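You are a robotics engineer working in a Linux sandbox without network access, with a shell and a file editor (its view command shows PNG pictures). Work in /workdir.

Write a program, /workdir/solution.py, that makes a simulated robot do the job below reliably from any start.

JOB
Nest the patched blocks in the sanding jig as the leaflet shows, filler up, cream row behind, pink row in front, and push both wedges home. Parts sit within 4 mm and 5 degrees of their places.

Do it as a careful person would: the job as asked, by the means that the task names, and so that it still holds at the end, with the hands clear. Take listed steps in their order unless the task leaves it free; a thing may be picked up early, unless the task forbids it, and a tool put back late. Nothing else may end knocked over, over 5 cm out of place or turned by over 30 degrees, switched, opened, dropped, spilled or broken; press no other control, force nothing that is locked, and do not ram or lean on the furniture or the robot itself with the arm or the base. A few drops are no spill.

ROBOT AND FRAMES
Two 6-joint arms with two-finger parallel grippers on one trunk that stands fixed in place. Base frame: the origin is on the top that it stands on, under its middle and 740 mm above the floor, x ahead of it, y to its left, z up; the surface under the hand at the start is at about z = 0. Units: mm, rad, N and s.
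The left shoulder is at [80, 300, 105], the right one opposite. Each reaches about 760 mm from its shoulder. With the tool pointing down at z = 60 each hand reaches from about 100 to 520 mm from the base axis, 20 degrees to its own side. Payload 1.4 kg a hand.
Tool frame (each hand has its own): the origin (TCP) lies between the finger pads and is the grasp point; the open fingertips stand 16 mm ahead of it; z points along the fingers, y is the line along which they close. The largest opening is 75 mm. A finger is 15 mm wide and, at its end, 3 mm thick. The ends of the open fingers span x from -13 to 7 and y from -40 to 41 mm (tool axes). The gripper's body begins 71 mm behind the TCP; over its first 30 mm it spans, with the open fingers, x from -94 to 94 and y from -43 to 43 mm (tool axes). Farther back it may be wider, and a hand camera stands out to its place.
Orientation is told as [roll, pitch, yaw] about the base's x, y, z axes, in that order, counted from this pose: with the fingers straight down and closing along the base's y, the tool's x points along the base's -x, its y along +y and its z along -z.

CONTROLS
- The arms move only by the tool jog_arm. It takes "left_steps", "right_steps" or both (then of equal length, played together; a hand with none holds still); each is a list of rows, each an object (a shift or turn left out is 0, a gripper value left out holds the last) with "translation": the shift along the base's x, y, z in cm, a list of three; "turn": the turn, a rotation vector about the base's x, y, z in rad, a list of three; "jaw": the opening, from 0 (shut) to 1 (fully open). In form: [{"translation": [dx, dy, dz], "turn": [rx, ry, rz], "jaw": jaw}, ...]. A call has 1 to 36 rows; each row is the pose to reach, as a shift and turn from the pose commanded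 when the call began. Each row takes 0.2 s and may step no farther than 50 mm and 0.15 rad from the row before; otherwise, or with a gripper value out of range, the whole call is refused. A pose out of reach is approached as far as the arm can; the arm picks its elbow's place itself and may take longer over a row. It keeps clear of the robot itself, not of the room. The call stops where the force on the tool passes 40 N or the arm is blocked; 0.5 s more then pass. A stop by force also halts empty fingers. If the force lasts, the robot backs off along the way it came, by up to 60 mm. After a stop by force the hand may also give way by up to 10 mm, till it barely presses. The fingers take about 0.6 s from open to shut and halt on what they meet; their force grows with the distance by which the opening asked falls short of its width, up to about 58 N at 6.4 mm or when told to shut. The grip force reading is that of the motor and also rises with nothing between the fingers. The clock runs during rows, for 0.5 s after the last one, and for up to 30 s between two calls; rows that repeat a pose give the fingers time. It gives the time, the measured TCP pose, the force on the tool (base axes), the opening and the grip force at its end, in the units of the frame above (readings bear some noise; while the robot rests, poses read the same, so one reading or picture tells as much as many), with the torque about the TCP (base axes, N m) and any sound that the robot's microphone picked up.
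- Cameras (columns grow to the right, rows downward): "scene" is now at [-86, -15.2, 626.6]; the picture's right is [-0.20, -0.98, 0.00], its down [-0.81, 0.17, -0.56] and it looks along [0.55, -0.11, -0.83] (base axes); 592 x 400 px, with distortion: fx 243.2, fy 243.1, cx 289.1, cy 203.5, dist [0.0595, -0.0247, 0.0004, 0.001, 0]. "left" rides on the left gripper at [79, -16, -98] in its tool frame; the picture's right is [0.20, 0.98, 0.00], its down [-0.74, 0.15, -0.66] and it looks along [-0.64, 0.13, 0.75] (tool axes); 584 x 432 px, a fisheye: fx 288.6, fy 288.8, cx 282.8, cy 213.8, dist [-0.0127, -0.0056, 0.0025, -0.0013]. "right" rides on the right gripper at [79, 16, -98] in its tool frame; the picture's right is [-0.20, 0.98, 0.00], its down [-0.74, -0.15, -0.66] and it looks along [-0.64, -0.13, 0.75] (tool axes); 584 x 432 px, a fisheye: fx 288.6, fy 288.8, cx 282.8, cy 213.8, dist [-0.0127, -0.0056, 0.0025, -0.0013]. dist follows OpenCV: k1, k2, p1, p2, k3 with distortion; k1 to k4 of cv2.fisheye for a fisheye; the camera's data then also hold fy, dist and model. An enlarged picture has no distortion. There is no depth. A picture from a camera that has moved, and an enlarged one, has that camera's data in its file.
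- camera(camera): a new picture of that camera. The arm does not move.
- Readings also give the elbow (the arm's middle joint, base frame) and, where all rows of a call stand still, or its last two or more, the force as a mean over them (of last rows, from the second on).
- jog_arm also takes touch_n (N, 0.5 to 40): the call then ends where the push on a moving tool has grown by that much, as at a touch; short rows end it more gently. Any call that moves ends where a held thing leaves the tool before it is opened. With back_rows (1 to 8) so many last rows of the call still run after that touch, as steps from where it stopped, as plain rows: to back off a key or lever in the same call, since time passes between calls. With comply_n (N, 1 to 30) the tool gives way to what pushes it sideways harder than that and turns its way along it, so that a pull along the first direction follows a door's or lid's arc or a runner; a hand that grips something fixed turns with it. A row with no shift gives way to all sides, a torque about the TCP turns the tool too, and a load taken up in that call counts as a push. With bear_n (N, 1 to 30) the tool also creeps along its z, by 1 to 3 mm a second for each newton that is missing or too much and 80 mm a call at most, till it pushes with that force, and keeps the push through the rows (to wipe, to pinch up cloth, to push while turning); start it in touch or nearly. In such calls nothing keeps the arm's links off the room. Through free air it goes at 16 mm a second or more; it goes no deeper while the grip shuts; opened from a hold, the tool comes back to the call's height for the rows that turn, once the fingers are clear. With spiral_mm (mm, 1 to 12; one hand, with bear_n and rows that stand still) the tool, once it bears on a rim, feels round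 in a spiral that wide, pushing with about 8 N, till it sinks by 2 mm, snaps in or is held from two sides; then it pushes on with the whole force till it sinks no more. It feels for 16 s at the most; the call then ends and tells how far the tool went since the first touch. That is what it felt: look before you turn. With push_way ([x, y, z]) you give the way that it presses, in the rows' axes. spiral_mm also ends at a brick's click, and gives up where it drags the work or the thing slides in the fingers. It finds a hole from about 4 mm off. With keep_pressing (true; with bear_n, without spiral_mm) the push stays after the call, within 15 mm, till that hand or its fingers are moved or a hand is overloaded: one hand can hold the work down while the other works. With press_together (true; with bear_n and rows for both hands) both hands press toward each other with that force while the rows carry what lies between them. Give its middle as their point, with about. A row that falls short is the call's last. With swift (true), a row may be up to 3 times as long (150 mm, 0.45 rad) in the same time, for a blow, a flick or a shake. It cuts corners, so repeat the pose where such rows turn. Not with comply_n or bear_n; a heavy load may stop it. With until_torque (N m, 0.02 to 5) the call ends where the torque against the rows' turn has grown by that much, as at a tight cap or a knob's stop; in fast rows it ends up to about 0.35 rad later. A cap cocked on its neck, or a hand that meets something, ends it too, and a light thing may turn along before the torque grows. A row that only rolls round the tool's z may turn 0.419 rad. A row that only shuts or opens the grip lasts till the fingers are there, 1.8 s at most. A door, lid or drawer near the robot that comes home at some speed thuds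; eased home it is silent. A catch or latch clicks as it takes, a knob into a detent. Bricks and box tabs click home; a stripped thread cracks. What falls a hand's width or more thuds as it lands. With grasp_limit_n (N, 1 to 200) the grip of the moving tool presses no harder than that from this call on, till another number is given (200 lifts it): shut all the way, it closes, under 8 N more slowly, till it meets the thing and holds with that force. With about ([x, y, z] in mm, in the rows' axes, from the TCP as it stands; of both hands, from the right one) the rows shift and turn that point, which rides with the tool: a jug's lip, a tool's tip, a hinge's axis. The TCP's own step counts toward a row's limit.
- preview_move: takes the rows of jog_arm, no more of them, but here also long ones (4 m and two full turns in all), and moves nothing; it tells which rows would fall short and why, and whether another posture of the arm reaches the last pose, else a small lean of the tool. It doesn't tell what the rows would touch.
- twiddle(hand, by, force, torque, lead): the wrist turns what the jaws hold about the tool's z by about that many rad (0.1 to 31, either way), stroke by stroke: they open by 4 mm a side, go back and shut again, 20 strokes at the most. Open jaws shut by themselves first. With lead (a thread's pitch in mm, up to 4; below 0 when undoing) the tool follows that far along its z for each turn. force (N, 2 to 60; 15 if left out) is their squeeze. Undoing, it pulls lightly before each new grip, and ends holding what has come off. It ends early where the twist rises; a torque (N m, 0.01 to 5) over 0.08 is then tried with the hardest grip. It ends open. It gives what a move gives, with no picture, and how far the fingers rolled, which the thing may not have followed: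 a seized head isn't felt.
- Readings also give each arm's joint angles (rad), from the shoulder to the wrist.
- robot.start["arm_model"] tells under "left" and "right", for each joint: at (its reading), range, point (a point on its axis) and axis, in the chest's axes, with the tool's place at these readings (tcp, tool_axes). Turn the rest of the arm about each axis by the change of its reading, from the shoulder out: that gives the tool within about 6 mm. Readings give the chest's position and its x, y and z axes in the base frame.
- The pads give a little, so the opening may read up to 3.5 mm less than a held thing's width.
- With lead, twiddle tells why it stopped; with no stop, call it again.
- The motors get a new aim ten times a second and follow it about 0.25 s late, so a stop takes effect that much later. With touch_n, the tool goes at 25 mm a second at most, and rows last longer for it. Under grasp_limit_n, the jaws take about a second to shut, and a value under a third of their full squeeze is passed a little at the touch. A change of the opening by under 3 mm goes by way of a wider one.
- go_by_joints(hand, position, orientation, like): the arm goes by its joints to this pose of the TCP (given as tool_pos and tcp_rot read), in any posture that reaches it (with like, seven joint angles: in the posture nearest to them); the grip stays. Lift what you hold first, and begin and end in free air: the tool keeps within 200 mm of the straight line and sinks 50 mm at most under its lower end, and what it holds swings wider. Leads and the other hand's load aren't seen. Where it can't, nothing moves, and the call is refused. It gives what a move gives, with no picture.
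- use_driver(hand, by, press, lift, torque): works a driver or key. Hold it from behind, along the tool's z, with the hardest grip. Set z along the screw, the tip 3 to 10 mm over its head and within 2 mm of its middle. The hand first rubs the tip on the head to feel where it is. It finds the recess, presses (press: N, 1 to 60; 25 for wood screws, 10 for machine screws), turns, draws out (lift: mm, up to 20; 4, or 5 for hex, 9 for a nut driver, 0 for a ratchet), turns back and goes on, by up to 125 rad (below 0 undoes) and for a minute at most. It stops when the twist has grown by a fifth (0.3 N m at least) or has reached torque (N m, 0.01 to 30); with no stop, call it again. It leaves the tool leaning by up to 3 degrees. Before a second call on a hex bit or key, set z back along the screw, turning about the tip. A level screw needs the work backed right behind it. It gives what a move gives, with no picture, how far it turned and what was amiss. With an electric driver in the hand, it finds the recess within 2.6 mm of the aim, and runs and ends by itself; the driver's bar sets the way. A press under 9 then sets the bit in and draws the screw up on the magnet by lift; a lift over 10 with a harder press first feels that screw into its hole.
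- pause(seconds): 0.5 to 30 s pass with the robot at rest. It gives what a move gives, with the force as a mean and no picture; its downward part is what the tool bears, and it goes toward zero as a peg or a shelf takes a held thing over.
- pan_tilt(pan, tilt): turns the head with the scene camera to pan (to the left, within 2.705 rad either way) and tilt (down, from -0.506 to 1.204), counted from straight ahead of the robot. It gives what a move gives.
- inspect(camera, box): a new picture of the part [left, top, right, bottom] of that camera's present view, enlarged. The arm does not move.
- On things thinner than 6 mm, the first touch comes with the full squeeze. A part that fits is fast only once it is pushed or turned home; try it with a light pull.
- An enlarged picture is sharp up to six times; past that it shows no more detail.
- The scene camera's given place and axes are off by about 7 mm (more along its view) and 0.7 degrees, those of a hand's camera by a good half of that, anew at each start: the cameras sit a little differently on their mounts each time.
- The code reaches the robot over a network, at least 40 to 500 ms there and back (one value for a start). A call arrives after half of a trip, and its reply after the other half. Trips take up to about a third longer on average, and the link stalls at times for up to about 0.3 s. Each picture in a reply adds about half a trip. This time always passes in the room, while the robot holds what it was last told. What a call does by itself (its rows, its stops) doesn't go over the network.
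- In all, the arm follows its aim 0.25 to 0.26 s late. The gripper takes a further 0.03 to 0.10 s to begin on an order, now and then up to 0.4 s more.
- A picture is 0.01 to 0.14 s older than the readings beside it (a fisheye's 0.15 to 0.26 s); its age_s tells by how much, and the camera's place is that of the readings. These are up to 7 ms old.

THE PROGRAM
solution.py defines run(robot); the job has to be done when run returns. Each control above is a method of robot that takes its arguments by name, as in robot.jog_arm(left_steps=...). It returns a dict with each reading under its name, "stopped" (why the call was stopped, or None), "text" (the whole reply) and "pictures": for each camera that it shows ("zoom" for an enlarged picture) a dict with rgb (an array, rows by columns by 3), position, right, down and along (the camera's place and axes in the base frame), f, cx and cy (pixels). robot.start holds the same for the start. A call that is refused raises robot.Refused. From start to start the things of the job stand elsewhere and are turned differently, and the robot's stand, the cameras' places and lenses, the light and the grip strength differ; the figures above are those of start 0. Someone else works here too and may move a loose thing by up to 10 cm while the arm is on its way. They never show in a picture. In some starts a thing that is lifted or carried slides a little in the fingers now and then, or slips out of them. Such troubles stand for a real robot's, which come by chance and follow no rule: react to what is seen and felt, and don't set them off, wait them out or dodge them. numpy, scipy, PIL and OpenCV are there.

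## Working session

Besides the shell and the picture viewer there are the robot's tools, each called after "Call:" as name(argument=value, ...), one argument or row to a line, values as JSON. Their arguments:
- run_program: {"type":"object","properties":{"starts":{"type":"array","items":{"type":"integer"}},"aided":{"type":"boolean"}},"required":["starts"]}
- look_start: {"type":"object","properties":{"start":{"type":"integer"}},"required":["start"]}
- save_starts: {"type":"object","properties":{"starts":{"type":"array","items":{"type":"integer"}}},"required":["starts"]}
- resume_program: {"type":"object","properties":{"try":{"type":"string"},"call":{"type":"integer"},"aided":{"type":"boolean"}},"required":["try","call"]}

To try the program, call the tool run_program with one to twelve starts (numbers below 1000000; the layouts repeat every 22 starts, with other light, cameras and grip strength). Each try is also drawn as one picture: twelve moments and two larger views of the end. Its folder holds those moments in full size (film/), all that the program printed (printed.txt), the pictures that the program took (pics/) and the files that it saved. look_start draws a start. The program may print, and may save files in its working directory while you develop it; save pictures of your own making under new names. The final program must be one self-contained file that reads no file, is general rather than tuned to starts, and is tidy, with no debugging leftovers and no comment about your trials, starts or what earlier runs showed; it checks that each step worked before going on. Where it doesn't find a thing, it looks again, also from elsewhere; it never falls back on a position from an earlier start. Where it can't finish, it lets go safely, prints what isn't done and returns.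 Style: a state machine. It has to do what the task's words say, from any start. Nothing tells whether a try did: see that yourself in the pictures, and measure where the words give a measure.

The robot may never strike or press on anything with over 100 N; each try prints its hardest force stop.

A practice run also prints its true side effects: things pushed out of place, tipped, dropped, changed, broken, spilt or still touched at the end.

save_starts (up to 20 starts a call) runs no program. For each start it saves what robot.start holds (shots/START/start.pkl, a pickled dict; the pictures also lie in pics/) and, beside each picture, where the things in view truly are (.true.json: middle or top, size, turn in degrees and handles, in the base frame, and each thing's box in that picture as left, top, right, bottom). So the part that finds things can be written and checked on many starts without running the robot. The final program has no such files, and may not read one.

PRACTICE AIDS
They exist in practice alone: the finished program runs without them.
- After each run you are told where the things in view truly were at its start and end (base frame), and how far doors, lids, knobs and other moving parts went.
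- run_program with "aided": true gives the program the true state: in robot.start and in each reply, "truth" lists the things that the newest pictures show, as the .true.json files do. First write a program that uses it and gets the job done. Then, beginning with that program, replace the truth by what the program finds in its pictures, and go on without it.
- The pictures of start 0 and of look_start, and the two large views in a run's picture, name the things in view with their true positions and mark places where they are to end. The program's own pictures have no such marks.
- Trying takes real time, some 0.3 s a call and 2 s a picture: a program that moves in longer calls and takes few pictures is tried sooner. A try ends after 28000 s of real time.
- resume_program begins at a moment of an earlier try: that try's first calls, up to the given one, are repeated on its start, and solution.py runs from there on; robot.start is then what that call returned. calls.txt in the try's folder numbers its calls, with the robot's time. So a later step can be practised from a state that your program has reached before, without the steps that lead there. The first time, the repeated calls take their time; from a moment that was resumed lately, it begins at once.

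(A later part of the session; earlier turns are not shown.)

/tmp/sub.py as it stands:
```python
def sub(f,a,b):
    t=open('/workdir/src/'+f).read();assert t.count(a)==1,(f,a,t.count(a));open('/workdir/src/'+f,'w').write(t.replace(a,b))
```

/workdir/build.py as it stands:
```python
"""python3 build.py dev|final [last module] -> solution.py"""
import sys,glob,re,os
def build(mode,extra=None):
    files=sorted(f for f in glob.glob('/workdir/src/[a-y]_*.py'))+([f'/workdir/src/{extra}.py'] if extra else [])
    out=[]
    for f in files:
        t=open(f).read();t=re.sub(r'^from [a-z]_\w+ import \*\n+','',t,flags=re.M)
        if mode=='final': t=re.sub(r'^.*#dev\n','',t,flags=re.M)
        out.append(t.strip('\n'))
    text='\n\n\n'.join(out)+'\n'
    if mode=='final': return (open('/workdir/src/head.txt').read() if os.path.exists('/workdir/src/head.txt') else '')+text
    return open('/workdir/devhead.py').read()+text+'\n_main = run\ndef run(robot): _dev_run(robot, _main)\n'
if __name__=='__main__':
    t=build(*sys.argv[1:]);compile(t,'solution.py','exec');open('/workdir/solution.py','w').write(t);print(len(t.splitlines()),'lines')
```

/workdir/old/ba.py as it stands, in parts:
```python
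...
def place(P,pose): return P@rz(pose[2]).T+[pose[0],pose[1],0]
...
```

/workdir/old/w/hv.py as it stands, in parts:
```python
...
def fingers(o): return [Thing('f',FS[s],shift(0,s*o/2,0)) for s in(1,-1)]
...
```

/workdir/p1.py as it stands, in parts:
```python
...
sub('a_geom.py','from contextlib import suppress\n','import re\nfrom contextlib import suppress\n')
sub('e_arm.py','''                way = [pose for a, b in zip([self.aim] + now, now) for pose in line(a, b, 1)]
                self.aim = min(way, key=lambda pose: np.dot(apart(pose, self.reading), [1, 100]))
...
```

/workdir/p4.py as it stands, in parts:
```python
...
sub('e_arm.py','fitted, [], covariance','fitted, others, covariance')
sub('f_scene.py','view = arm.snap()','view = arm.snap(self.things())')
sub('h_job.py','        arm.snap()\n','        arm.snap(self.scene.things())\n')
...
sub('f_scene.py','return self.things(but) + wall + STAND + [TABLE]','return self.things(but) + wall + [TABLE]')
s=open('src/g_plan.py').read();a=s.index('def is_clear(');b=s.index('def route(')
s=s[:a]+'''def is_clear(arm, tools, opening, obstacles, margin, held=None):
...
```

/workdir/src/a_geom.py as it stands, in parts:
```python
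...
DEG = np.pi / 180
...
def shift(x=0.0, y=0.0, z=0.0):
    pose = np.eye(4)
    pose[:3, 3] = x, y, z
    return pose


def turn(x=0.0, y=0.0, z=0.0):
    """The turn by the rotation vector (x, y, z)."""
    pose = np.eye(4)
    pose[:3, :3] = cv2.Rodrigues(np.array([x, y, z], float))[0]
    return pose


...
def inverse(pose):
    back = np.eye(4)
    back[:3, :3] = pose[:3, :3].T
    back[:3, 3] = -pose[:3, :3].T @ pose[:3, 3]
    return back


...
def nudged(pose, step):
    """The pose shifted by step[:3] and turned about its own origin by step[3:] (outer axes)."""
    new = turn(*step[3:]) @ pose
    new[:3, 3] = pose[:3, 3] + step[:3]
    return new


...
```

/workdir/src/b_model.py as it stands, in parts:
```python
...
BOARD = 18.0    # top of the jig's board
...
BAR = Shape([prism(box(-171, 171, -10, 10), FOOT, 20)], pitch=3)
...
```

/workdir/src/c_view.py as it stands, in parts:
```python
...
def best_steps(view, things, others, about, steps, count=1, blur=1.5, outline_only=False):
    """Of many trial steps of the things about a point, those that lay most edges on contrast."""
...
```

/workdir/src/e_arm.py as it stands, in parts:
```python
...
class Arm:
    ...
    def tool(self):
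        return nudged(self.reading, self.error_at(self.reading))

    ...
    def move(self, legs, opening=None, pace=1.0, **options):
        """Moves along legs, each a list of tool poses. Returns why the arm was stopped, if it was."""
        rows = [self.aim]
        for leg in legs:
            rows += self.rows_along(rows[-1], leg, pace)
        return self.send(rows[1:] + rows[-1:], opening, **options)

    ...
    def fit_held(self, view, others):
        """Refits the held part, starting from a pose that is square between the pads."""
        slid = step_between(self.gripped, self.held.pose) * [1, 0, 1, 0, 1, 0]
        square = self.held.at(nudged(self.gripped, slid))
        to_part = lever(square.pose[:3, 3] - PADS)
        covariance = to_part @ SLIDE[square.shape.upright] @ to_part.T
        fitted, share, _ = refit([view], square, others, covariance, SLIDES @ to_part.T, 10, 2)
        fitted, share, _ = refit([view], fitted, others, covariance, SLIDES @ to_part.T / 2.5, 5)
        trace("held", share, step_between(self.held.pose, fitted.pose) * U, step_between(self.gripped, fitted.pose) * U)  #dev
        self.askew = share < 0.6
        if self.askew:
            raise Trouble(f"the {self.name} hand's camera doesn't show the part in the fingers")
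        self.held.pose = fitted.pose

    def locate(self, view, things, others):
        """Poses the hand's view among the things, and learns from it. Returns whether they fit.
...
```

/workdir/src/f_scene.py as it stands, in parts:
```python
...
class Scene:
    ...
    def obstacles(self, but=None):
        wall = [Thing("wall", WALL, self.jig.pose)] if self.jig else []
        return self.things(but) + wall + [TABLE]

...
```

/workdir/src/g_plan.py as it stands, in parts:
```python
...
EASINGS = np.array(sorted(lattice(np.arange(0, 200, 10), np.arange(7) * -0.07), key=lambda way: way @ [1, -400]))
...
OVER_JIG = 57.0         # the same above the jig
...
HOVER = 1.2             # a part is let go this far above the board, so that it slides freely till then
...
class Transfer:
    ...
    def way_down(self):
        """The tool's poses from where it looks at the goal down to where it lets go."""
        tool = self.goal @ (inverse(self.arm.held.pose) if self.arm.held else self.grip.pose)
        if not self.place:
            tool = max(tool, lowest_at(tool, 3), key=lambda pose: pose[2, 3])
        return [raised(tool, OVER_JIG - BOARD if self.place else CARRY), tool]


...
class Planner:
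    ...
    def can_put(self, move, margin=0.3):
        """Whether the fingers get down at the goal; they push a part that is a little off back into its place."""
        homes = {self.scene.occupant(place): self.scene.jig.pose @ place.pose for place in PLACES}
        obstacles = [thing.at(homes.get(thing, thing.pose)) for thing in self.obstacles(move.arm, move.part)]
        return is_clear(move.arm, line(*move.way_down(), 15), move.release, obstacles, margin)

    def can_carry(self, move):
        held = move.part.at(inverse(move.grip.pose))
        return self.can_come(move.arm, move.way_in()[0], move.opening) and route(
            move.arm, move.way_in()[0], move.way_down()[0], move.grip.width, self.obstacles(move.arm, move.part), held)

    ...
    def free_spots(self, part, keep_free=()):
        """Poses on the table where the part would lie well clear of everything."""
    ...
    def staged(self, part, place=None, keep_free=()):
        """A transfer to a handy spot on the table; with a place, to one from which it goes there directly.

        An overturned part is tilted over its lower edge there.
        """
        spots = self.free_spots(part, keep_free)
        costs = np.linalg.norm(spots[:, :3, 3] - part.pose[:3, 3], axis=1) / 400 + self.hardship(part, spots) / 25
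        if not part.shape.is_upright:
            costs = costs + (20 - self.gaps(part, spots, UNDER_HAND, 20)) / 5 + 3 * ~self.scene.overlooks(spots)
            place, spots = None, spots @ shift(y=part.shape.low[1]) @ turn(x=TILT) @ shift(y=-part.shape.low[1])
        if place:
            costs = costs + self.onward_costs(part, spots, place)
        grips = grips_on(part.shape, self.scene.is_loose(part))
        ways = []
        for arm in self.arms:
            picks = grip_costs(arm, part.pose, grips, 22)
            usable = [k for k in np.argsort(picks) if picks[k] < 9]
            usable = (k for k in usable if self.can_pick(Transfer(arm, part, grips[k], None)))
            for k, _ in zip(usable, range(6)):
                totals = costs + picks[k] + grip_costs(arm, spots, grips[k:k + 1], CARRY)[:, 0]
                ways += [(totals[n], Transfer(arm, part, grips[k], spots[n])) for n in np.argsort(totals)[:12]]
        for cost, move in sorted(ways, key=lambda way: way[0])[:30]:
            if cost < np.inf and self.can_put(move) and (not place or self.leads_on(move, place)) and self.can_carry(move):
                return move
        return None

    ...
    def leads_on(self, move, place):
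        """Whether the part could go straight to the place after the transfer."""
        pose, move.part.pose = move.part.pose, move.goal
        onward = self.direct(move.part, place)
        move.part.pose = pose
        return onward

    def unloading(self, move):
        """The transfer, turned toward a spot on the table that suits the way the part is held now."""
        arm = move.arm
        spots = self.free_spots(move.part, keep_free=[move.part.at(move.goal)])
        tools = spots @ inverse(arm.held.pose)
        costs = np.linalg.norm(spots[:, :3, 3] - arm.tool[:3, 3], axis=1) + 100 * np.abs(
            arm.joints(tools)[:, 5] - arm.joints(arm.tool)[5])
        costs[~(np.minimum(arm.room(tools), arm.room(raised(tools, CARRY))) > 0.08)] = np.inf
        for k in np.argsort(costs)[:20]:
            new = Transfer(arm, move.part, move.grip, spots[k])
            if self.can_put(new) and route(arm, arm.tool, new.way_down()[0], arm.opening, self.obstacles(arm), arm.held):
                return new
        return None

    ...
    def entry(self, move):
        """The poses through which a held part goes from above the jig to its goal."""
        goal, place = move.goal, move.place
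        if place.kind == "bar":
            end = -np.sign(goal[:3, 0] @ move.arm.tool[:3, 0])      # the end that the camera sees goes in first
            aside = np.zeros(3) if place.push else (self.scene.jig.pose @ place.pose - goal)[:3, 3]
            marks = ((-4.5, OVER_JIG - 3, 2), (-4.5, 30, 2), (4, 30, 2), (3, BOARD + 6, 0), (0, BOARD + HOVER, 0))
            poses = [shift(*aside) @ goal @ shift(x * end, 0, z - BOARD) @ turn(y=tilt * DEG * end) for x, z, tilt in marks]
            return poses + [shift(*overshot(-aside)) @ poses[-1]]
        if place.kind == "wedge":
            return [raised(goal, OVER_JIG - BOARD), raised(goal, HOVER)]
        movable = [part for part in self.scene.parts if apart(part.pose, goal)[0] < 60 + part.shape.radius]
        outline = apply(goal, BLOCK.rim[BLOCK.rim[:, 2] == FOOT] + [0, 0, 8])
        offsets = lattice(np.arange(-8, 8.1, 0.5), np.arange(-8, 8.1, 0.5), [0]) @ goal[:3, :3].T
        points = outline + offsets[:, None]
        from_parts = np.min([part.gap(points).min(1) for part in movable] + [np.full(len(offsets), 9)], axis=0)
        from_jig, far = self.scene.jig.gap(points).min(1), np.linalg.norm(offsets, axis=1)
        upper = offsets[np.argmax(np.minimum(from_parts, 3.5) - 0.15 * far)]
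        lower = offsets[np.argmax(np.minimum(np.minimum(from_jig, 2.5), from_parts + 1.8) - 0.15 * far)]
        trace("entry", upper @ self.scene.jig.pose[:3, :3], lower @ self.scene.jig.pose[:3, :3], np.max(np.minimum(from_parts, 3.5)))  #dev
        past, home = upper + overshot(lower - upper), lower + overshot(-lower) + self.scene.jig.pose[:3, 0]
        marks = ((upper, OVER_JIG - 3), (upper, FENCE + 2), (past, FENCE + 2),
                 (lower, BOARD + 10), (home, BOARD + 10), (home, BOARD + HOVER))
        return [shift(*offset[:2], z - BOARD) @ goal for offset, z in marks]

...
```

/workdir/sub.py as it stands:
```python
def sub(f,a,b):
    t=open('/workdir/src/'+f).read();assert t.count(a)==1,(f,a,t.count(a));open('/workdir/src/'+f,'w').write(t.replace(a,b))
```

View /workdir/runs/021_start60/film.png

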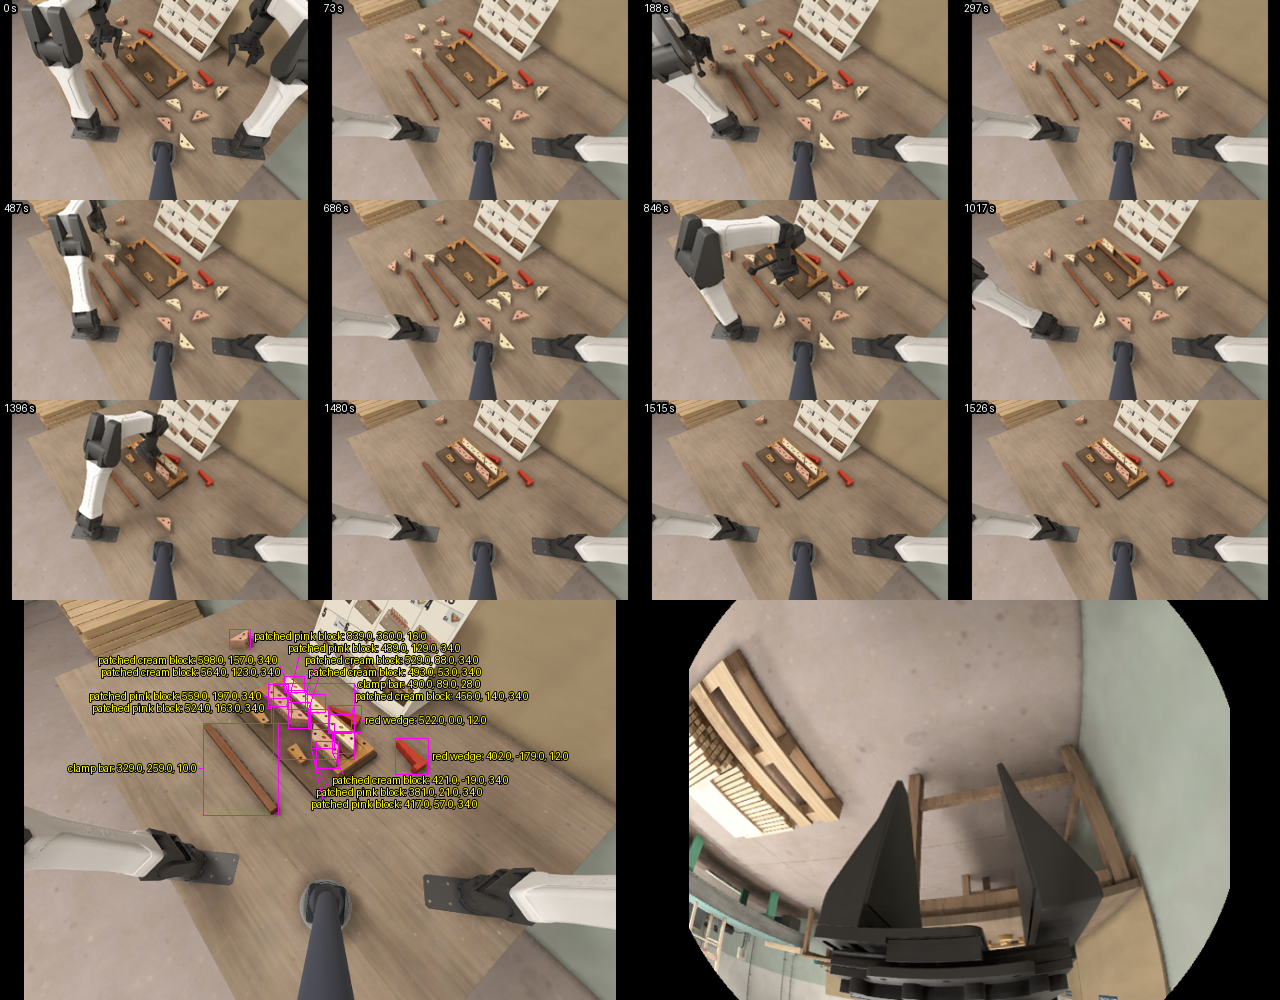

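```bash
cd /workdir && python3 - <<'EOF'
from sub import sub
sub('e_arm.py','''        self.held.pose = fitted.pose

''','''        if fitted.shape is BAR:     # its ends are out of this camera's sight, so it keeps its place lengthwise
            fitted.pose = fitted.pose @ shift((inverse(fitted.pose) @ self.held.pose)[0, 3])
        self.held.pose = fitted.pose

''')
sub('g_plan.py','''            end = -np.sign(goal[:3, 0] @ move.arm.tool[:3, 0])      # the end that the camera sees goes in first
''','''            end = -np.sign(goal[:3, 0] @ move.arm.tool[:3, 0])      # this end dips in first and slides to its rail
''')
sub('g_plan.py','''            marks = ((-4.5, OVER_JIG - 3, 2), (-4.5, 30, 2), (4, 30, 2), (3, BOARD + 6, 0), (0, BOARD + HOVER, 0))
            poses = [shift(*aside) @ goal @ shift(x * end, 0, z - BOARD) @ turn(y=tilt * DEG * end) for x, z, tilt in marks]
''','''            marks = ((-6, OVER_JIG - 3, 2), (-6, 30, 2), (5, 30, 2), (3.5, BOARD + 6, 0), (0, BOARD + HOVER, 0))
            poses = [shift(*aside) @ goal @ shift(x * end, 0, z - BOARD) @ turn(y=tilt * DEG * end)
                     for x, z, tilt in marks]
''')
open('src/head.txt','w').write('''"""Nests the patched blocks in the sanding jig and pushes both wedges home.

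The leaflet's order is kept: middle bar, cream row, pink row, front bar, wedges. Things are found by fitting the
edges of their known shapes to the pictures. The same fits show where the soft arms really are and how a part sits
in the fingers. The state machine, Job, stands at the end of the file:

    calibrate > survey > train > search > choose > ... > choose > review > report

    to lay a part in the jig        approach > grasp > carry > seat > adjust > release > (press) > verify
    to move or right a loose part   approach > grasp > carry > set_down > release > verify, or ... > tip_over
    to draw a part within reach     slide > follow
    to push a bar or a wedge home   push > (unjam) > (inspect)
    after a step that failed        recover > (shed) > survey; in the end let_go > report
"""

''')
EOF
python3 - <<'EOF'
import sys;sys.path.insert(0,'/workdir')
import build
t=build.build('final')
for i,l in enumerate(t.splitlines()):
    if len(l)>120: print(i,len(l),l)
print(len(t.splitlines()))
EOF
python3 -m pyflakes --version; python3 -m pylint --version; python3 -m flake8 --version
```

```text
1254 121             leaflet.pose = nudged(leaflet.pose, best_steps(whole, [leaflet], [], leaflet.pose[:3, 3], trials, blur=1)[0])
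1559 122     drawn = place + EASINGS @ [[0, np.sign(380 - place[1]), 0, 0, 0, 0], [0, 0, 0, 0, np.sin(place[3]), np.cos(place[3])]]
1880 123             if cost < np.inf and self.can_put(move) and (not place or self.leads_on(move, place)) and self.can_carry(move):
1912 121             if self.can_put(new) and route(arm, arm.tool, new.way_down()[0], arm.opening, self.obstacles(arm), arm.held):
2462
python3.13: No module named pyflakes
python3.13: No module named pylint
python3.13: No module named flake8
```

```bash
cd /workdir && python3 - <<'EOF'
from sub import sub
sub('f_scene.py','''            leaflet.pose = nudged(leaflet.pose, best_steps(whole, [leaflet], [], leaflet.pose[:3, 3], trials, blur=1)[0])
''','''            step = best_steps(whole, [leaflet], [], leaflet.pose[:3, 3], trials, blur=1)[0]
            leaflet.pose = nudged(leaflet.pose, step)
''')
sub('g_plan.py','''    drawn = place + EASINGS @ [[0, np.sign(380 - place[1]), 0, 0, 0, 0], [0, 0, 0, 0, np.sin(place[3]), np.cos(place[3])]]
''','''    inward, twist = np.sign(380 - place[1]), place[3]
    drawn = place + EASINGS @ [[0, inward, 0, 0, 0, 0], [0, 0, 0, 0, np.sin(twist), np.cos(twist)]]
''')
sub('g_plan.py','''        for cost, move in sorted(ways, key=lambda way: way[0])[:30]:
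            if cost < np.inf and self.can_put(move) and (not place or self.leads_on(move, place)) and self.can_carry(move):
''','''        for _, move in sorted((way for way in ways if way[0] < np.inf), key=lambda way: way[0])[:30]:
            if self.can_put(move) and (not place or self.leads_on(move, place)) and self.can_carry(move):
''')
sub('g_plan.py','''        arm = move.arm
        spots = self.free_spots(move.part, keep_free''','''        arm, obstacles = move.arm, self.obstacles(move.arm)
        spots = self.free_spots(move.part, keep_free''')
sub('g_plan.py','''new.way_down()[0], arm.opening, self.obstacles(arm), arm.held):''','''new.way_down()[0], arm.opening, obstacles, arm.held):''')
EOF
python3 build.py dev && rm -rf old/src_022 && cp -r src old/src_022 && timeout 500 python3 t_plan.py 0 16 2>&1 | cut -c1-150 | tail -70
```

```text
2509 lines
0 6 1 bR-10 cL5 cL-20 cR5 cR5 cR15 cL-25 pR5 pR-5 pL-5 pL-10 pR-10 SpL25 pR-5 bR-5 pushr wR0 pushr Sidew(544>515,len35,lean19,z5) SwL20 wR0 pushr
16 23 1 ScL-15 Sidep(618>519,len104,lean40,z12) SpL-30 Sidec(629>544,len104,lean40,z12) Edgew(680>635,len77,lean50,z10) Sidew(635>609,len104,lean40,z1
```

Call:
run_program(
  starts=[82,104,126,52,56,57,81,85,43,47,24,27],
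)

```text
start 82: the program ran to its end; ended at 1655 s after 741 calls; force stops 0; side effects: none; picture: runs/022_start82/film.png
truly, at the start (base frame, mm): patched cream block middle [526.0, 422.0, 16.0], turned -126.0 degrees; patched cream block middle [48.0, -82.0, 16.0], turned 44.0 degrees; patched cream block middle [742.0, 461.0, 16.0], turned -149.0 degrees; patched cream block middle [232.0, -38.0, 16.0], turned -120.0 degrees; patched cream block middle [685.0, 305.0, 16.0], turned 61.0 degrees; patched cream block middle [325.0, -251.0, 16.0], turned -39.0 degrees; patched pink block middle [132.0, -4.0, 16.0], turned -131.0 degrees; patched pink block middle [633.0, 518.0, 16.0], turned 72.0 degrees; patched pink block middle [182.0, -147.0, 16.0], turned -69.0 degrees; patched pink block middle [599.0, 331.0, 16.0], turned 51.0 degrees; patched pink block middle [335.0, -138.0, 16.0], turned 54.0 degrees; patched pink block middle [829.0, 353.0, 16.0], turned 148.0 degrees; clamp bar middle [329.0, 259.0, 10.0], turned -136.0 degrees; clamp bar middle [257.0, 336.0, 10.0], turned -139.0 degrees; red wedge middle [727.0, 186.0, 12.0], turned -109.0 degrees; red wedge middle [402.0, -179.0, 12.0], turned -137.0 degrees
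truly, at the end (base frame, mm): patched cream block middle [422.0, -19.0, 34.0], turned -135.0 degrees; patched cream block middle [564.0, 123.0, 34.0], turned -135.0 degrees; patched cream block middle [457.0, 15.0, 34.0], turned 45.0 degrees; patched cream block middle [599.0, 158.0, 34.0], turned 45.0 degrees; patched cream block middle [492.0, 51.0, 34.0], turned -135.0 degrees; patched cream block middle [529.0, 88.0, 34.0], turned 45.0 degrees; patched pink block middle [490.0, 127.0, 34.0], turned 45.0 degrees; patched pink block middle [560.0, 197.0, 34.0], turned 45.0 degrees; patched pink block middle [383.0, 21.0, 34.0], turned -135.0 degrees; patched pink block middle [524.0, 162.0, 34.0], turned -135.0 degrees; patched pink block middle [417.0, 55.0, 34.0], turned 45.0 degrees; patched pink block middle [454.0, 92.0, 34.0], turned -135.0 degrees; clamp bar middle [451.0, 128.0, 28.0], turned 45.0 degrees; clamp bar middle [491.0, 89.0, 28.0], turned 45.0 degrees; red wedge middle [500.0, 218.0, 30.0], turned -135.0 degrees; red wedge middle [379.0, 98.0, 30.0], turned -135.0 degrees
trouble: the wedge is not where it was
trouble: the wedge is not where it was
trouble: the pink block didn't follow the fingers
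done: all parts sit in their places
calls 742 real 2194 cpu 138

start 104: the program ran to its end; ended at 1335 s after 622 calls; force stops 0; side effects: none; picture: runs/022_start104/film.png
truly, at the start (base frame, mm): patched cream block middle [526.0, 422.0, 16.0], turned -126.0 degrees; patched cream block middle [48.0, -82.0, 16.0], turned 44.0 degrees; patched cream block middle [742.0, 461.0, 16.0], turned -149.0 degrees; patched cream block middle [232.0, -38.0, 16.0], turned -120.0 degrees; patched cream block middle [685.0, 305.0, 16.0], turned 61.0 degrees; patched cream block middle [325.0, -251.0, 16.0], turned -39.0 degrees; patched pink block middle [132.0, -4.0, 16.0], turned -131.0 degrees; patched pink block middle [633.0, 518.0, 16.0], turned 72.0 degrees; patched pink block middle [182.0, -147.0, 16.0], turned -69.0 degrees; patched pink block middle [599.0, 331.0, 16.0], turned 51.0 degrees; patched pink block middle [335.0, -138.0, 16.0], turned 54.0 degrees; patched pink block middle [829.0, 353.0, 16.0], turned 148.0 degrees; clamp bar middle [329.0, 259.0, 10.0], turned -136.0 degrees; clamp bar middle [257.0, 336.0, 10.0], turned -139.0 degrees; red wedge middle [727.0, 186.0, 12.0], turned -109.0 degrees; red wedge middle [402.0, -179.0, 12.0], turned -137.0 degrees
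truly, at the end (base frame, mm): patched cream block middle [527.0, 86.0, 34.0], turned 45.0 degrees; patched cream block middle [492.0, 51.0, 34.0], turned -135.0 degrees; patched cream block middle [564.0, 123.0, 34.0], turned -135.0 degrees; patched cream block middle [422.0, -19.0, 34.0], turned -135.0 degrees; patched cream block middle [599.0, 158.0, 34.0], turned 45.0 degrees; patched cream block middle [456.0, 15.0, 34.0], turned 45.0 degrees; patched pink block middle [455.0, 93.0, 34.0], turned -135.0 degrees; patched pink block middle [489.0, 127.0, 34.0], turned 45.0 degrees; patched pink block middle [382.0, 21.0, 34.0], turned -135.0 degrees; patched pink block middle [559.0, 197.0, 34.0], turned 45.0 degrees; patched pink block middle [417.0, 55.0, 34.0], turned 45.0 degrees; patched pink block middle [524.0, 162.0, 34.0], turned -135.0 degrees; clamp bar middle [451.0, 128.0, 28.0], turned 45.0 degrees; clamp bar middle [491.0, 89.0, 28.0], turned 45.0 degrees; red wedge middle [499.0, 218.0, 30.0], turned -135.0 degrees; red wedge middle [378.0, 97.0, 30.0], turned -135.0 degrees
done: all parts sit in their places
calls 623 real 1919 cpu 118

start 126: the program ran to its end; ended at 1737 s after 747 calls; force stops 0; side effects: none; picture: runs/022_start126/film.png
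truly, at the start (base frame, mm): patched cream block middle [526.0, 422.0, 16.0], turned -126.0 degrees; patched cream block middle [48.0, -82.0, 16.0], turned 44.0 degrees; patched cream block middle [742.0, 461.0, 16.0], turned -149.0 degrees; patched cream block middle [232.0, -38.0, 16.0], turned -120.0 degrees; patched cream block middle [685.0, 305.0, 16.0], turned 61.0 degrees; patched cream block middle [325.0, -251.0, 16.0], turned -39.0 degrees; patched pink block middle [132.0, -4.0, 16.0], turned -131.0 degrees; patched pink block middle [633.0, 518.0, 16.0], turned 72.0 degrees; patched pink block middle [182.0, -147.0, 16.0], turned -69.0 degrees; patched pink block middle [599.0, 331.0, 16.0], turned 51.0 degrees; patched pink block middle [335.0, -138.0, 16.0], turned 54.0 degrees; patched pink block middle [829.0, 353.0, 16.0], turned 148.0 degrees; clamp bar middle [329.0, 259.0, 10.0], turned -136.0 degrees; clamp bar middle [257.0, 336.0, 10.0], turned -139.0 degrees; red wedge middle [727.0, 186.0, 12.0], turned -109.0 degrees; red wedge middle [402.0, -179.0, 12.0], turned -137.0 degrees
truly, at the end (base frame, mm): patched cream block middle [529.0, 88.0, 34.0], turned 45.0 degrees; patched cream block middle [492.0, 51.0, 34.0], turned -135.0 degrees; patched cream block middle [564.0, 123.0, 34.0], turned -135.0 degrees; patched cream block middle [599.0, 157.0, 34.0], turned 45.0 degrees; patched cream block middle [422.0, -19.0, 34.0], turned -135.0 degrees; patched cream block middle [457.0, 15.0, 34.0], turned 45.0 degrees; patched pink block middle [490.0, 128.0, 34.0], turned 45.0 degrees; patched pink block middle [560.0, 197.0, 34.0], turned 45.0 degrees; patched pink block middle [382.0, 21.0, 34.0], turned -135.0 degrees; patched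 pink block middle [454.0, 92.0, 34.0], turned -135.0 degrees; patched pink block middle [417.0, 55.0, 34.0], turned 45.0 degrees; patched pink block middle [525.0, 163.0, 34.0], turned -135.0 degrees; clamp bar middle [451.0, 129.0, 28.0], turned 45.0 degrees; clamp bar middle [491.0, 89.0, 28.0], turned 45.0 degrees; red wedge middle [379.0, 97.0, 30.0], turned -135.0 degrees; red wedge middle [500.0, 218.0, 30.0], turned -135.0 degrees
trouble: the wedge is not where it was
trouble: the wedge is not where it was
done: all parts sit in their places
calls 748 real 2327 cpu 142

start 52: the program ran to its end; ended at 793 s after 361 calls; force stops 0; side effects: none; picture: runs/022_start52/film.png
truly, at the start (base frame, mm): patched cream block middle [194.0, 394.0, 16.0], turned -113.0 degrees; patched cream block middle [237.0, -217.0, 16.0], turned 94.0 degrees; patched cream block middle [325.0, 560.0, 16.0], turned -109.0 degrees; patched cream block middle [342.0, -82.0, 16.0], turned -68.0 degrees; patched cream block middle [421.0, 403.0, 16.0], turned 103.0 degrees; patched cream block middle [496.0, -252.0, 16.0], turned -78.0 degrees; patched pink block middle [160.0, -91.0, 16.0], turned 154.0 degrees; patched pink block middle [172.0, 533.0, 16.0], turned 49.0 degrees; patched pink block middle [319.0, -217.0, 16.0], turned -62.0 degrees; patched pink block middle [324.0, 407.0, 16.0], turned 81.0 degrees; patched pink block middle [465.0, -136.0, 16.0], turned 88.0 degrees; patched pink block middle [461.0, 590.0, 16.0], turned -3.0 degrees; clamp bar middle [204.0, 157.0, 10.0], turned 87.0 degrees; clamp bar middle [267.0, 142.0, 10.0], turned -94.0 degrees; red wedge middle [509.0, 458.0, 12.0], turned -65.0 degrees; red wedge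 middle [548.0, -72.0, 12.0], turned -104.0 degrees
truly, at the end (base frame, mm): patched cream block middle [462.0, 134.0, 34.0], turned -90.0 degrees; patched cream block middle [462.0, 85.0, 34.0], turned 90.0 degrees; patched cream block middle [462.0, 285.0, 34.0], turned 90.0 degrees; patched cream block middle [462.0, 236.0, 34.0], turned -90.0 degrees; patched cream block middle [462.0, 36.0, 34.0], turned -90.0 degrees; patched cream block middle [462.0, 184.0, 34.0], turned 90.0 degrees; patched pink block middle [406.0, 235.0, 34.0], turned -90.0 degrees; patched pink block middle [406.0, 186.0, 34.0], turned 90.0 degrees; patched pink block middle [406.0, 35.0, 34.0], turned -90.0 degrees; patched pink block middle [406.0, 284.0, 34.0], turned 90.0 degrees; patched pink block middle [406.0, 84.0, 34.0], turned 90.0 degrees; patched pink block middle [406.0, 135.0, 34.0], turned -90.0 degrees; clamp bar middle [434.0, 161.0, 28.0], turned -90.0 degrees; clamp bar middle [378.0, 161.0, 28.0], turned -90.0 degrees; red wedge middle [349.0, 258.0, 30.0], turned -90.0 degrees; red wedge middle [349.0, 87.0, 30.0], turned -90.0 degrees
trouble: the hand doesn't get over the cream block
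done: all parts sit in their places
calls 362 real 967 cpu 58

start 56: the program ran to its end; ended at 680 s after 326 calls; force stops 0; side effects: none; picture: runs/022_start56/film.png
truly, at the start (base frame, mm): patched cream block middle [210.0, 316.0, 16.0], turned -65.0 degrees; patched cream block middle [222.0, -354.0, 16.0], turned 55.0 degrees; patched cream block middle [360.0, 502.0, 16.0], turned -91.0 degrees; patched cream block middle [355.0, -224.0, 16.0], turned -73.0 degrees; patched cream block middle [409.0, 313.0, 16.0], turned 94.0 degrees; patched cream block middle [441.0, -375.0, 16.0], turned -89.0 degrees; patched pink block middle [201.0, -234.0, 16.0], turned -102.0 degrees; patched pink block middle [197.0, 466.0, 16.0], turned 96.0 degrees; patched pink block middle [331.0, -359.0, 16.0], turned -66.0 degrees; patched pink block middle [344.0, 310.0, 16.0], turned 88.0 degrees; patched pink block middle [429.0, -205.0, 16.0], turned 106.0 degrees; patched pink block middle [497.0, 458.0, 16.0], turned -46.0 degrees; clamp bar middle [198.0, 77.0, 10.0], turned -90.0 degrees; clamp bar middle [260.0, 24.0, 10.0], turned -98.0 degrees; red wedge middle [516.0, 334.0, 12.0], turned -90.0 degrees; red wedge middle [507.0, -187.0, 12.0], turned -80.0 degrees
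truly, at the end (base frame, mm): patched cream block middle [462.0, 185.0, 34.0], turned 90.0 degrees; patched cream block middle [462.0, -65.0, 34.0], turned -90.0 degrees; patched cream block middle [462.0, 84.0, 34.0], turned 90.0 degrees; patched cream block middle [462.0, 35.0, 34.0], turned -90.0 degrees; patched cream block middle [462.0, 136.0, 34.0], turned -90.0 degrees; patched cream block middle [462.0, -16.0, 34.0], turned 90.0 degrees; patched pink block middle [406.0, 35.0, 34.0], turned -90.0 degrees; patched pink block middle [406.0, 185.0, 34.0], turned 90.0 degrees; patched pink block middle [406.0, -16.0, 34.0], turned 90.0 degrees; patched pink block middle [406.0, 87.0, 34.0], turned 90.0 degrees; patched pink block middle [406.0, -65.0, 34.0], turned -90.0 degrees; patched pink block middle [406.0, 136.0, 34.0], turned -90.0 degrees; clamp bar middle [378.0, 61.0, 28.0], turned -90.0 degrees; clamp bar middle [434.0, 59.0, 28.0], turned -90.0 degrees; red wedge middle [349.0, 158.0, 30.0], turned -90.0 degrees; red wedge middle [349.0, -12.0, 30.0], turned -90.0 degrees
done: all parts sit in their places
calls 327 real 824 cpu 47

start 57: the program ran to its end; ended at 755 s after 374 calls; force stops 0; side effects: none; picture: runs/022_start57/film.png
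truly, at the start (base frame, mm): patched cream block middle [255.0, 143.0, 16.0], turned -75.0 degrees; patched cream block middle [241.0, -529.0, 16.0], turned 63.0 degrees; patched cream block middle [336.0, 247.0, 16.0], turned -120.0 degrees; patched cream block middle [344.0, -406.0, 16.0], turned -80.0 degrees; patched cream block middle [428.0, 128.0, 16.0], turned 86.0 degrees; patched cream block middle [455.0, -541.0, 16.0], turned -81.0 degrees; patched pink block middle [196.0, -422.0, 16.0], turned -109.0 degrees; patched pink block middle [244.0, 282.0, 16.0], turned 110.0 degrees; patched pink block middle [340.0, -536.0, 16.0], turned 140.0 degrees; patched pink block middle [337.0, 134.0, 16.0], turned 115.0 degrees; patched pink block middle [406.0, -410.0, 16.0], turned 85.0 degrees; patched pink block middle [454.0, 284.0, 16.0], turned -101.0 degrees; clamp bar middle [152.0, -76.0, 10.0], turned 103.0 degrees; clamp bar middle [240.0, -115.0, 10.0], turned -92.0 degrees; red wedge middle [517.0, 127.0, 12.0], turned 142.0 degrees; red wedge middle [517.0, -406.0, 12.0], turned -65.0 degrees
truly, at the end (base frame, mm): patched cream block middle [462.0, -64.0, 34.0], turned -90.0 degrees; patched cream block middle [462.0, -215.0, 34.0], turned 90.0 degrees; patched cream block middle [462.0, -15.0, 34.0], turned 90.0 degrees; patched cream block middle [462.0, -162.0, 34.0], turned -90.0 degrees; patched cream block middle [462.0, -113.0, 34.0], turned 90.0 degrees; patched cream block middle [462.0, -264.0, 34.0], turned -90.0 degrees; patched pink block middle [406.0, -263.0, 34.0], turned -90.0 degrees; patched pink block middle [406.0, -15.0, 34.0], turned 90.0 degrees; patched pink block middle [406.0, -214.0, 34.0], turned 90.0 degrees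; patched pink block middle [406.0, -113.0, 34.0], turned 90.0 degrees; patched pink block middle [406.0, -163.0, 34.0], turned -90.0 degrees; patched pink block middle [406.0, -64.0, 34.0], turned -90.0 degrees; clamp bar middle [434.0, -141.0, 28.0], turned -90.0 degrees; clamp bar middle [378.0, -141.0, 28.0], turned -90.0 degrees; red wedge middle [349.0, -43.0, 30.0], turned -90.0 degrees; red wedge middle [349.0, -212.0, 30.0], turned -90.0 degrees
trouble: the left arm doesn't reach
done: all parts sit in their places
calls 375 real 927 cpu 53

start 81: the program ran to its end; ended at 1289 s after 646 calls; force stops 0; side effects: none; picture: runs/022_start81/film.png
truly, at the start (base frame, mm): patched cream block middle [474.0, 445.0, 16.0], turned 36.0 degrees; patched cream block middle [89.0, 70.0, 16.0], turned 57.0 degrees; patched cream block middle [229.0, -51.0, 16.0], turned -124.0 degrees; patched cream block middle [666.0, 289.0, 16.0], turned 54.0 degrees; patched cream block middle [260.0, -223.0, 16.0], turned -156.0 degrees; patched pink block middle [138.0, 3.0, 16.0], turned -151.0 degrees; patched pink block middle [613.0, 496.0, 16.0], turned 73.0 degrees; patched pink block middle [70.0, -86.0, 16.0], turned -112.0 degrees; patched pink block middle [648.0, 373.0, 16.0], turned 50.0 degrees; patched pink block middle [343.0, -131.0, 16.0], turned -152.0 degrees; patched pink block middle [790.0, 376.0, 16.0], turned -133.0 degrees; clamp bar middle [247.0, 310.0, 10.0], turned 33.0 degrees; clamp bar middle [306.0, 222.0, 10.0], turned -131.0 degrees; red wedge middle [771.0, 228.0, 12.0], turned -111.0 degrees; red wedge middle [396.0, -238.0, 12.0], turned 72.0 degrees; leaflet middle [671.0, -108.0, 133.0], turned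 -131.0 degrees
truly, at the end (base frame, mm): patched cream block middle [456.0, 15.0, 34.0], turned 45.0 degrees; patched cream block middle [564.0, 123.0, 34.0], turned -135.0 degrees; patched cream block middle [491.0, 50.0, 34.0], turned -135.0 degrees; patched cream block middle [599.0, 157.0, 34.0], turned 45.0 degrees; patched cream block middle [528.0, 87.0, 34.0], turned 45.0 degrees; patched cream block middle [422.0, -19.0, 34.0], turned -135.0 degrees; patched pink block middle [559.0, 197.0, 34.0], turned 45.0 degrees; patched pink block middle [489.0, 128.0, 34.0], turned 45.0 degrees; patched pink block middle [524.0, 163.0, 34.0], turned -136.0 degrees; patched pink block middle [417.0, 56.0, 34.0], turned 45.0 degrees; patched pink block middle [382.0, 21.0, 34.0], turned -135.0 degrees; patched pink block middle [630.0, 305.0, 16.0], turned -132.0 degrees; clamp bar middle [247.0, 310.0, 10.0], turned 33.0 degrees; clamp bar middle [491.0, 89.0, 28.0], turned 45.0 degrees; red wedge middle [425.0, 303.0, 12.0], turned 48.0 degrees; red wedge middle [396.0, -238.0, 12.0], turned 72.0 degrees
trouble: the pink block is not where it was
trouble: no part in sight can be brought to be the pink block 4 from the left
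trouble: no part in sight can be brought to be the pink block 4 from the left
trouble: no part in sight can be brought to be the pink block 4 from the left
trouble: no part in sight can be brought to be the pink block 4 from the left
trouble: no part in sight can be brought to be the pink block 4 from the left
trouble: no part in sight can be brought to be the pink block 4 from the left
trouble: no part in sight can be brought to be the pink block 4 from the left
trouble: no part in sight can be brought to be the pink block 4 from the left
trouble: no part in sight can be brought to be the pink block 4 from the left
trouble: no part in sight can be brought to be the pink block 4 from the left
not done: pink block 4 from the left, front bar, left wedge, right wedge
calls 647 real 1834 cpu 123

start 85: the program ran to its end; ended at 1344 s after 600 calls; force stops 0; side effects: none; picture: runs/022_start85/film.png
truly, at the start (base frame, mm): patched cream block middle [120.0, -40.0, 16.0], turned -21.0 degrees; patched cream block middle [437.0, -471.0, 16.0], turned 136.0 degrees; patched cream block middle [139.0, 122.0, 16.0], turned -89.0 degrees; patched cream block middle [585.0, -321.0, 16.0], turned -27.0 degrees; patched cream block middle [303.0, 112.0, 16.0], turned 141.0 degrees; patched cream block middle [775.0, -375.0, 16.0], turned -47.0 degrees; patched pink block middle [525.0, -371.0, 16.0], turned -67.0 degrees; patched pink block middle [43.0, 79.0, 16.0], turned 140.0 degrees; patched pink block middle [231.0, 64.0, 16.0], turned 148.0 degrees; patched pink block middle [687.0, -313.0, 16.0], turned 145.0 degrees; patched pink block middle [255.0, 234.0, 16.0], turned -17.0 degrees; clamp bar middle [285.0, -294.0, 10.0],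 turned -32.0 degrees; clamp bar middle [320.0, -170.0, 10.0], turned -44.0 degrees; red wedge middle [410.0, 175.0, 12.0], turned -72.0 degrees; red wedge middle [727.0, -216.0, 12.0], turned -53.0 degrees; leaflet middle [724.0, 53.0, 133.0], turned -51.0 degrees
truly, at the end (base frame, mm): patched cream block middle [551.0, -109.0, 34.0], turned 135.0 degrees; patched cream block middle [479.0, -38.0, 34.0], turned 135.0 degrees; patched cream block middle [443.0, -2.0, 34.0], turned -45.0 degrees; patched cream block middle [585.0, -144.0, 34.0], turned -45.0 degrees; patched cream block middle [408.0, 33.0, 34.0], turned 135.0 degrees; patched cream block middle [516.0, -75.0, 34.0], turned -45.0 degrees; patched pink block middle [438.0, -76.0, 34.0], turned 135.0 degrees; patched pink block middle [474.0, -112.0, 34.0], turned -45.0 degrees; patched pink block middle [545.0, -184.0, 34.0], turned -45.0 degrees; patched pink block middle [368.0, -6.0, 34.0], turned 135.0 degrees; patched pink block middle [511.0, -149.0, 34.0], turned 135.0 degrees; patched pink block middle [403.0, -41.0, 34.0], turned -45.0 degrees; clamp bar middle [436.0, -114.0, 28.0], turned 135.0 degrees; clamp bar middle [476.0, -75.0, 28.0], turned 135.0 degrees; red wedge middle [348.0, -66.0, 30.0], turned -45.0 degrees; red wedge middle [469.0, -188.0, 30.0], turned -45.0 degrees
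trouble: the right arm doesn't reach
done: all parts sit in their places
calls 601 real 1829 cpu 105

start 43: the program ran to its end; ended at 781 s after 370 calls; force stops 0; side effects: none; picture: runs/022_start43/film.png
truly, at the start (base frame, mm): patched cream block middle [223.0, 273.0, 16.0], turned -79.0 degrees; patched cream block middle [149.0, -264.0, 16.0], turned 73.0 degrees; patched cream block middle [337.0, 489.0, 16.0], turned -123.0 degrees; patched cream block middle [361.0, -183.0, 16.0], turned -90.0 degrees; patched cream block middle [436.0, 326.0, 16.0], turned 96.0 degrees; patched cream block middle [501.0, -327.0, 16.0], turned -79.0 degrees; patched pink block middle [237.0, -262.0, 16.0], turned -122.0 degrees; patched pink block middle [131.0, 448.0, 16.0], turned 56.0 degrees; patched pink block middle [381.0, -361.0, 16.0], turned -38.0 degrees; patched pink block middle [297.0, 295.0, 16.0], turned 113.0 degrees; patched pink block middle [444.0, -185.0, 16.0], turned 100.0 degrees; patched pink block middle [483.0, 486.0, 16.0], turned -97.0 degrees; clamp bar middle [186.0, 26.0, 10.0], turned -85.0 degrees; clamp bar middle [238.0, 39.0, 10.0], turned -91.0 degrees; red wedge middle [506.0, 358.0, 12.0], turned -93.0 degrees; red wedge middle [529.0, -182.0, 12.0], turned -81.0 degrees
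truly, at the end (base frame, mm): patched cream block middle [462.0, 84.0, 34.0], turned 90.0 degrees; patched cream block middle [462.0, -16.0, 34.0], turned 90.0 degrees; patched cream block middle [462.0, 134.0, 34.0], turned -90.0 degrees; patched cream block middle [462.0, 35.0, 34.0], turned -90.0 degrees; patched cream block middle [462.0, 184.0, 34.0], turned 90.0 degrees; patched cream block middle [462.0, -65.0, 34.0], turned -90.0 degrees; patched pink block middle [406.0, 37.0, 34.0], turned -90.0 degrees; patched pink block middle [406.0, 136.0, 34.0], turned -90.0 degrees; patched pink block middle [406.0, -14.0, 34.0], turned 90.0 degrees; patched pink block middle [406.0, 185.0, 34.0], turned 90.0 degrees; patched pink block middle [406.0, -63.0, 34.0], turned -90.0 degrees; patched pink block middle [406.0, 87.0, 34.0], turned 90.0 degrees; clamp bar middle [434.0, 59.0, 28.0], turned -90.0 degrees; clamp bar middle [378.0, 61.0, 28.0], turned -90.0 degrees; red wedge middle [349.0, 157.0, 30.0], turned -90.0 degrees; red wedge middle [349.0, -13.0, 30.0], turned -90.0 degrees
trouble: the left arm was stopped: stopped in row 18 (left hand): the held thing left the tool; the commanded pose is now the measured one
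done: all parts sit in their places
calls 371 real 942 cpu 55

start 47: the program ran to its end; ended at 909 s after 424 calls; force stops 0; side effects: none; picture: runs/022_start47/film.png
truly, at the start (base frame, mm): patched cream block middle [240.0, 338.0, 16.0], turned -69.0 degrees; patched cream block middle [223.0, -334.0, 16.0], turned 83.0 degrees; patched cream block middle [350.0, 489.0, 16.0], turned 118.0 degrees; patched cream block middle [364.0, -208.0, 16.0], turned -88.0 degrees; patched cream block middle [422.0, 323.0, 16.0], turned -119.0 degrees; patched cream block middle [513.0, -362.0, 16.0], turned -115.0 degrees; patched pink block middle [212.0, -208.0, 16.0], turned -158.0 degrees; patched pink block middle [134.0, 420.0, 16.0], turned 75.0 degrees; patched pink block middle [330.0, -374.0, 16.0], turned -23.0 degrees; patched pink block middle [334.0, 299.0, 16.0], turned 97.0 degrees; patched pink block middle [428.0, -190.0, 16.0], turned 99.0 degrees; patched pink block middle [514.0, 443.0, 16.0], turned 130.0 degrees; clamp bar middle [156.0, 142.0, 10.0], turned 83.0 degrees; clamp bar middle [249.0, 48.0, 10.0], turned -80.0 degrees; red wedge middle [525.0, 332.0, 12.0], turned -132.0 degrees; red wedge middle [534.0, -160.0, 12.0], turned -99.0 degrees
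truly, at the end (base frame, mm): patched cream block middle [462.0, 83.0, 34.0], turned 90.0 degrees; patched cream block middle [462.0, -17.0, 34.0], turned 90.0 degrees; patched cream block middle [462.0, 184.0, 34.0], turned 90.0 degrees; patched cream block middle [462.0, -65.0, 34.0], turned -90.0 degrees; patched cream block middle [462.0, 135.0, 34.0], turned -90.0 degrees; patched cream block middle [462.0, 33.0, 34.0], turned -90.0 degrees; patched pink block middle [406.0, 86.0, 34.0], turned 90.0 degrees; patched pink block middle [406.0, 35.0, 34.0], turned -90.0 degrees; patched pink block middle [406.0, -16.0, 34.0], turned 90.0 degrees; patched pink block middle [406.0, 135.0, 34.0], turned -90.0 degrees; patched pink block middle [406.0, -65.0, 34.0], turned -90.0 degrees; patched pink block middle [406.0, 185.0, 34.0], turned 90.0 degrees; clamp bar middle [378.0, 61.0, 28.0], turned 90.0 degrees; clamp bar middle [434.0, 60.0, 28.0], turned -90.0 degrees; red wedge middle [349.0, -15.0, 30.0], turned -90.0 degrees; red wedge middle [349.0, 157.0, 30.0], turned -90.0 degrees
trouble: the bar is not where it was
done: all parts sit in their places
calls 425 real 1065 cpu 80

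start 24: the program ran to its end; ended at 820 s after 355 calls; force stops 0; side effects: none; picture: runs/022_start24/film.png
truly, at the start (base frame, mm): patched cream block middle [219.0, 435.0, 16.0], turned -99.0 degrees; patched cream block middle [160.0, -180.0, 16.0], turned 93.0 degrees; patched cream block middle [352.0, 615.0, 16.0], turned 104.0 degrees; patched cream block middle [363.0, -91.0, 16.0], turned -94.0 degrees; patched cream block middle [427.0, 427.0, 16.0], turned 93.0 degrees; patched cream block middle [440.0, -247.0, 16.0], turned -90.0 degrees; patched pink block middle [249.0, -138.0, 16.0], turned -99.0 degrees; patched pink block middle [155.0, 495.0, 16.0], turned 88.0 degrees; patched pink block middle [272.0, -251.0, 16.0], turned -22.0 degrees; patched pink block middle [347.0, 422.0, 16.0], turned -132.0 degrees; patched pink block middle [430.0, -109.0, 16.0], turned 72.0 degrees; patched pink block middle [541.0, 494.0, 16.0], turned -105.0 degrees; clamp bar middle [274.0, 116.0, 10.0], turned -89.0 degrees; clamp bar middle [169.0, 158.0, 10.0], turned -82.0 degrees; red wedge middle [552.0, 358.0, 12.0], turned -130.0 degrees; red wedge middle [502.0, -109.0, 12.0], turned -97.0 degrees
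truly, at the end (base frame, mm): patched cream block middle [462.0, 235.0, 34.0], turned -90.0 degrees; patched cream block middle [462.0, 85.0, 34.0], turned 90.0 degrees; patched cream block middle [462.0, 284.0, 34.0], turned 90.0 degrees; patched cream block middle [462.0, 135.0, 34.0], turned -90.0 degrees; patched cream block middle [462.0, 185.0, 34.0], turned 90.0 degrees; patched cream block middle [462.0, 35.0, 34.0], turned -90.0 degrees; patched pink block middle [406.0, 35.0, 34.0], turned -90.0 degrees; patched pink block middle [406.0, 132.0, 34.0], turned -90.0 degrees; patched pink block middle [406.0, 83.0, 34.0], turned 90.0 degrees; patched pink block middle [406.0, 235.0, 34.0], turned -90.0 degrees; patched pink block middle [406.0, 186.0, 34.0], turned 90.0 degrees; patched pink block middle [406.0, 285.0, 34.0], turned 90.0 degrees; clamp bar middle [434.0, 161.0, 28.0], turned 90.0 degrees; clamp bar middle [378.0, 161.0, 28.0], turned -90.0 degrees; red wedge middle [349.0, 257.0, 30.0], turned -90.0 degrees; red wedge middle [349.0, 85.0, 30.0], turned -90.0 degrees
trouble: the left arm was stopped: stopped in row 8 (left hand): the held thing left the tool; the commanded pose is now the measured one
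done: all parts sit in their places
calls 356 real 978 cpu 52

start 27: the program ran to its end; ended at 981 s after 418 calls; force stops 0; side effects: none; picture: runs/022_start27/film.png
truly, at the start (base frame, mm): patched cream block middle [194.0, 69.0, 16.0], turned -87.0 degrees; patched cream block middle [128.0, -423.0, 16.0], turned 106.0 degrees; patched cream block middle [317.0, 252.0, 16.0], turned 85.0 degrees; patched cream block middle [331.0, -382.0, 16.0], turned -83.0 degrees; patched cream block middle [405.0, 130.0, 16.0], turned 91.0 degrees; patched cream block middle [495.0, -548.0, 16.0], turned -73.0 degrees; patched pink block middle [232.0, -446.0, 16.0], turned -99.0 degrees; patched pink block middle [210.0, 210.0, 16.0], turned 57.0 degrees; patched pink block middle [260.0, -562.0, 16.0], turned -75.0 degrees; patched pink block middle [290.0, 90.0, 16.0], turned 118.0 degrees; patched pink block middle [445.0, -438.0, 16.0], turned 74.0 degrees; patched pink block middle [473.0, 263.0, 16.0], turned -109.0 degrees; clamp bar middle [238.0, -163.0, 10.0], turned 76.0 degrees; clamp bar middle [115.0, -73.0, 10.0], turned 92.0 degrees; red wedge middle [536.0, 100.0, 12.0], turned -130.0 degrees; red wedge middle [612.0, -363.0, 12.0], turned -164.0 degrees
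truly, at the end (base frame, mm): patched cream block middle [462.0, -167.0, 34.0], turned -90.0 degrees; patched cream block middle [462.0, -216.0, 34.0], turned 90.0 degrees; patched cream block middle [462.0, -66.0, 34.0], turned -90.0 degrees; patched cream block middle [462.0, -265.0, 34.0], turned -90.0 degrees; patched cream block middle [462.0, -16.0, 34.0], turned 90.0 degrees; patched cream block middle [462.0, -117.0, 34.0], turned 90.0 degrees; patched pink block middle [406.0, -264.0, 34.0], turned -90.0 degrees; patched pink block middle [406.0, -64.0, 34.0], turned -90.0 degrees; patched pink block middle [406.0, -214.0, 34.0], turned 90.0 degrees; patched pink block middle [406.0, -113.0, 34.0], turned 90.0 degrees; patched pink block middle [406.0, -163.0, 34.0], turned -90.0 degrees; patched pink block middle [406.0, -15.0, 34.0], turned 90.0 degrees; clamp bar middle [378.0, -141.0, 28.0], turned 90.0 degrees; clamp bar middle [434.0, -140.0, 28.0], turned 90.0 degrees; red wedge middle [349.0, -212.0, 30.0], turned -90.0 degrees; red wedge middle [349.0, -43.0, 30.0], turned -90.0 degrees
trouble: the right arm was stopped: stopped in row 8 (right hand): the held thing left the tool; the commanded pose is now the measured one
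done: all parts sit in their places
calls 419 real 1085 cpu 59
```

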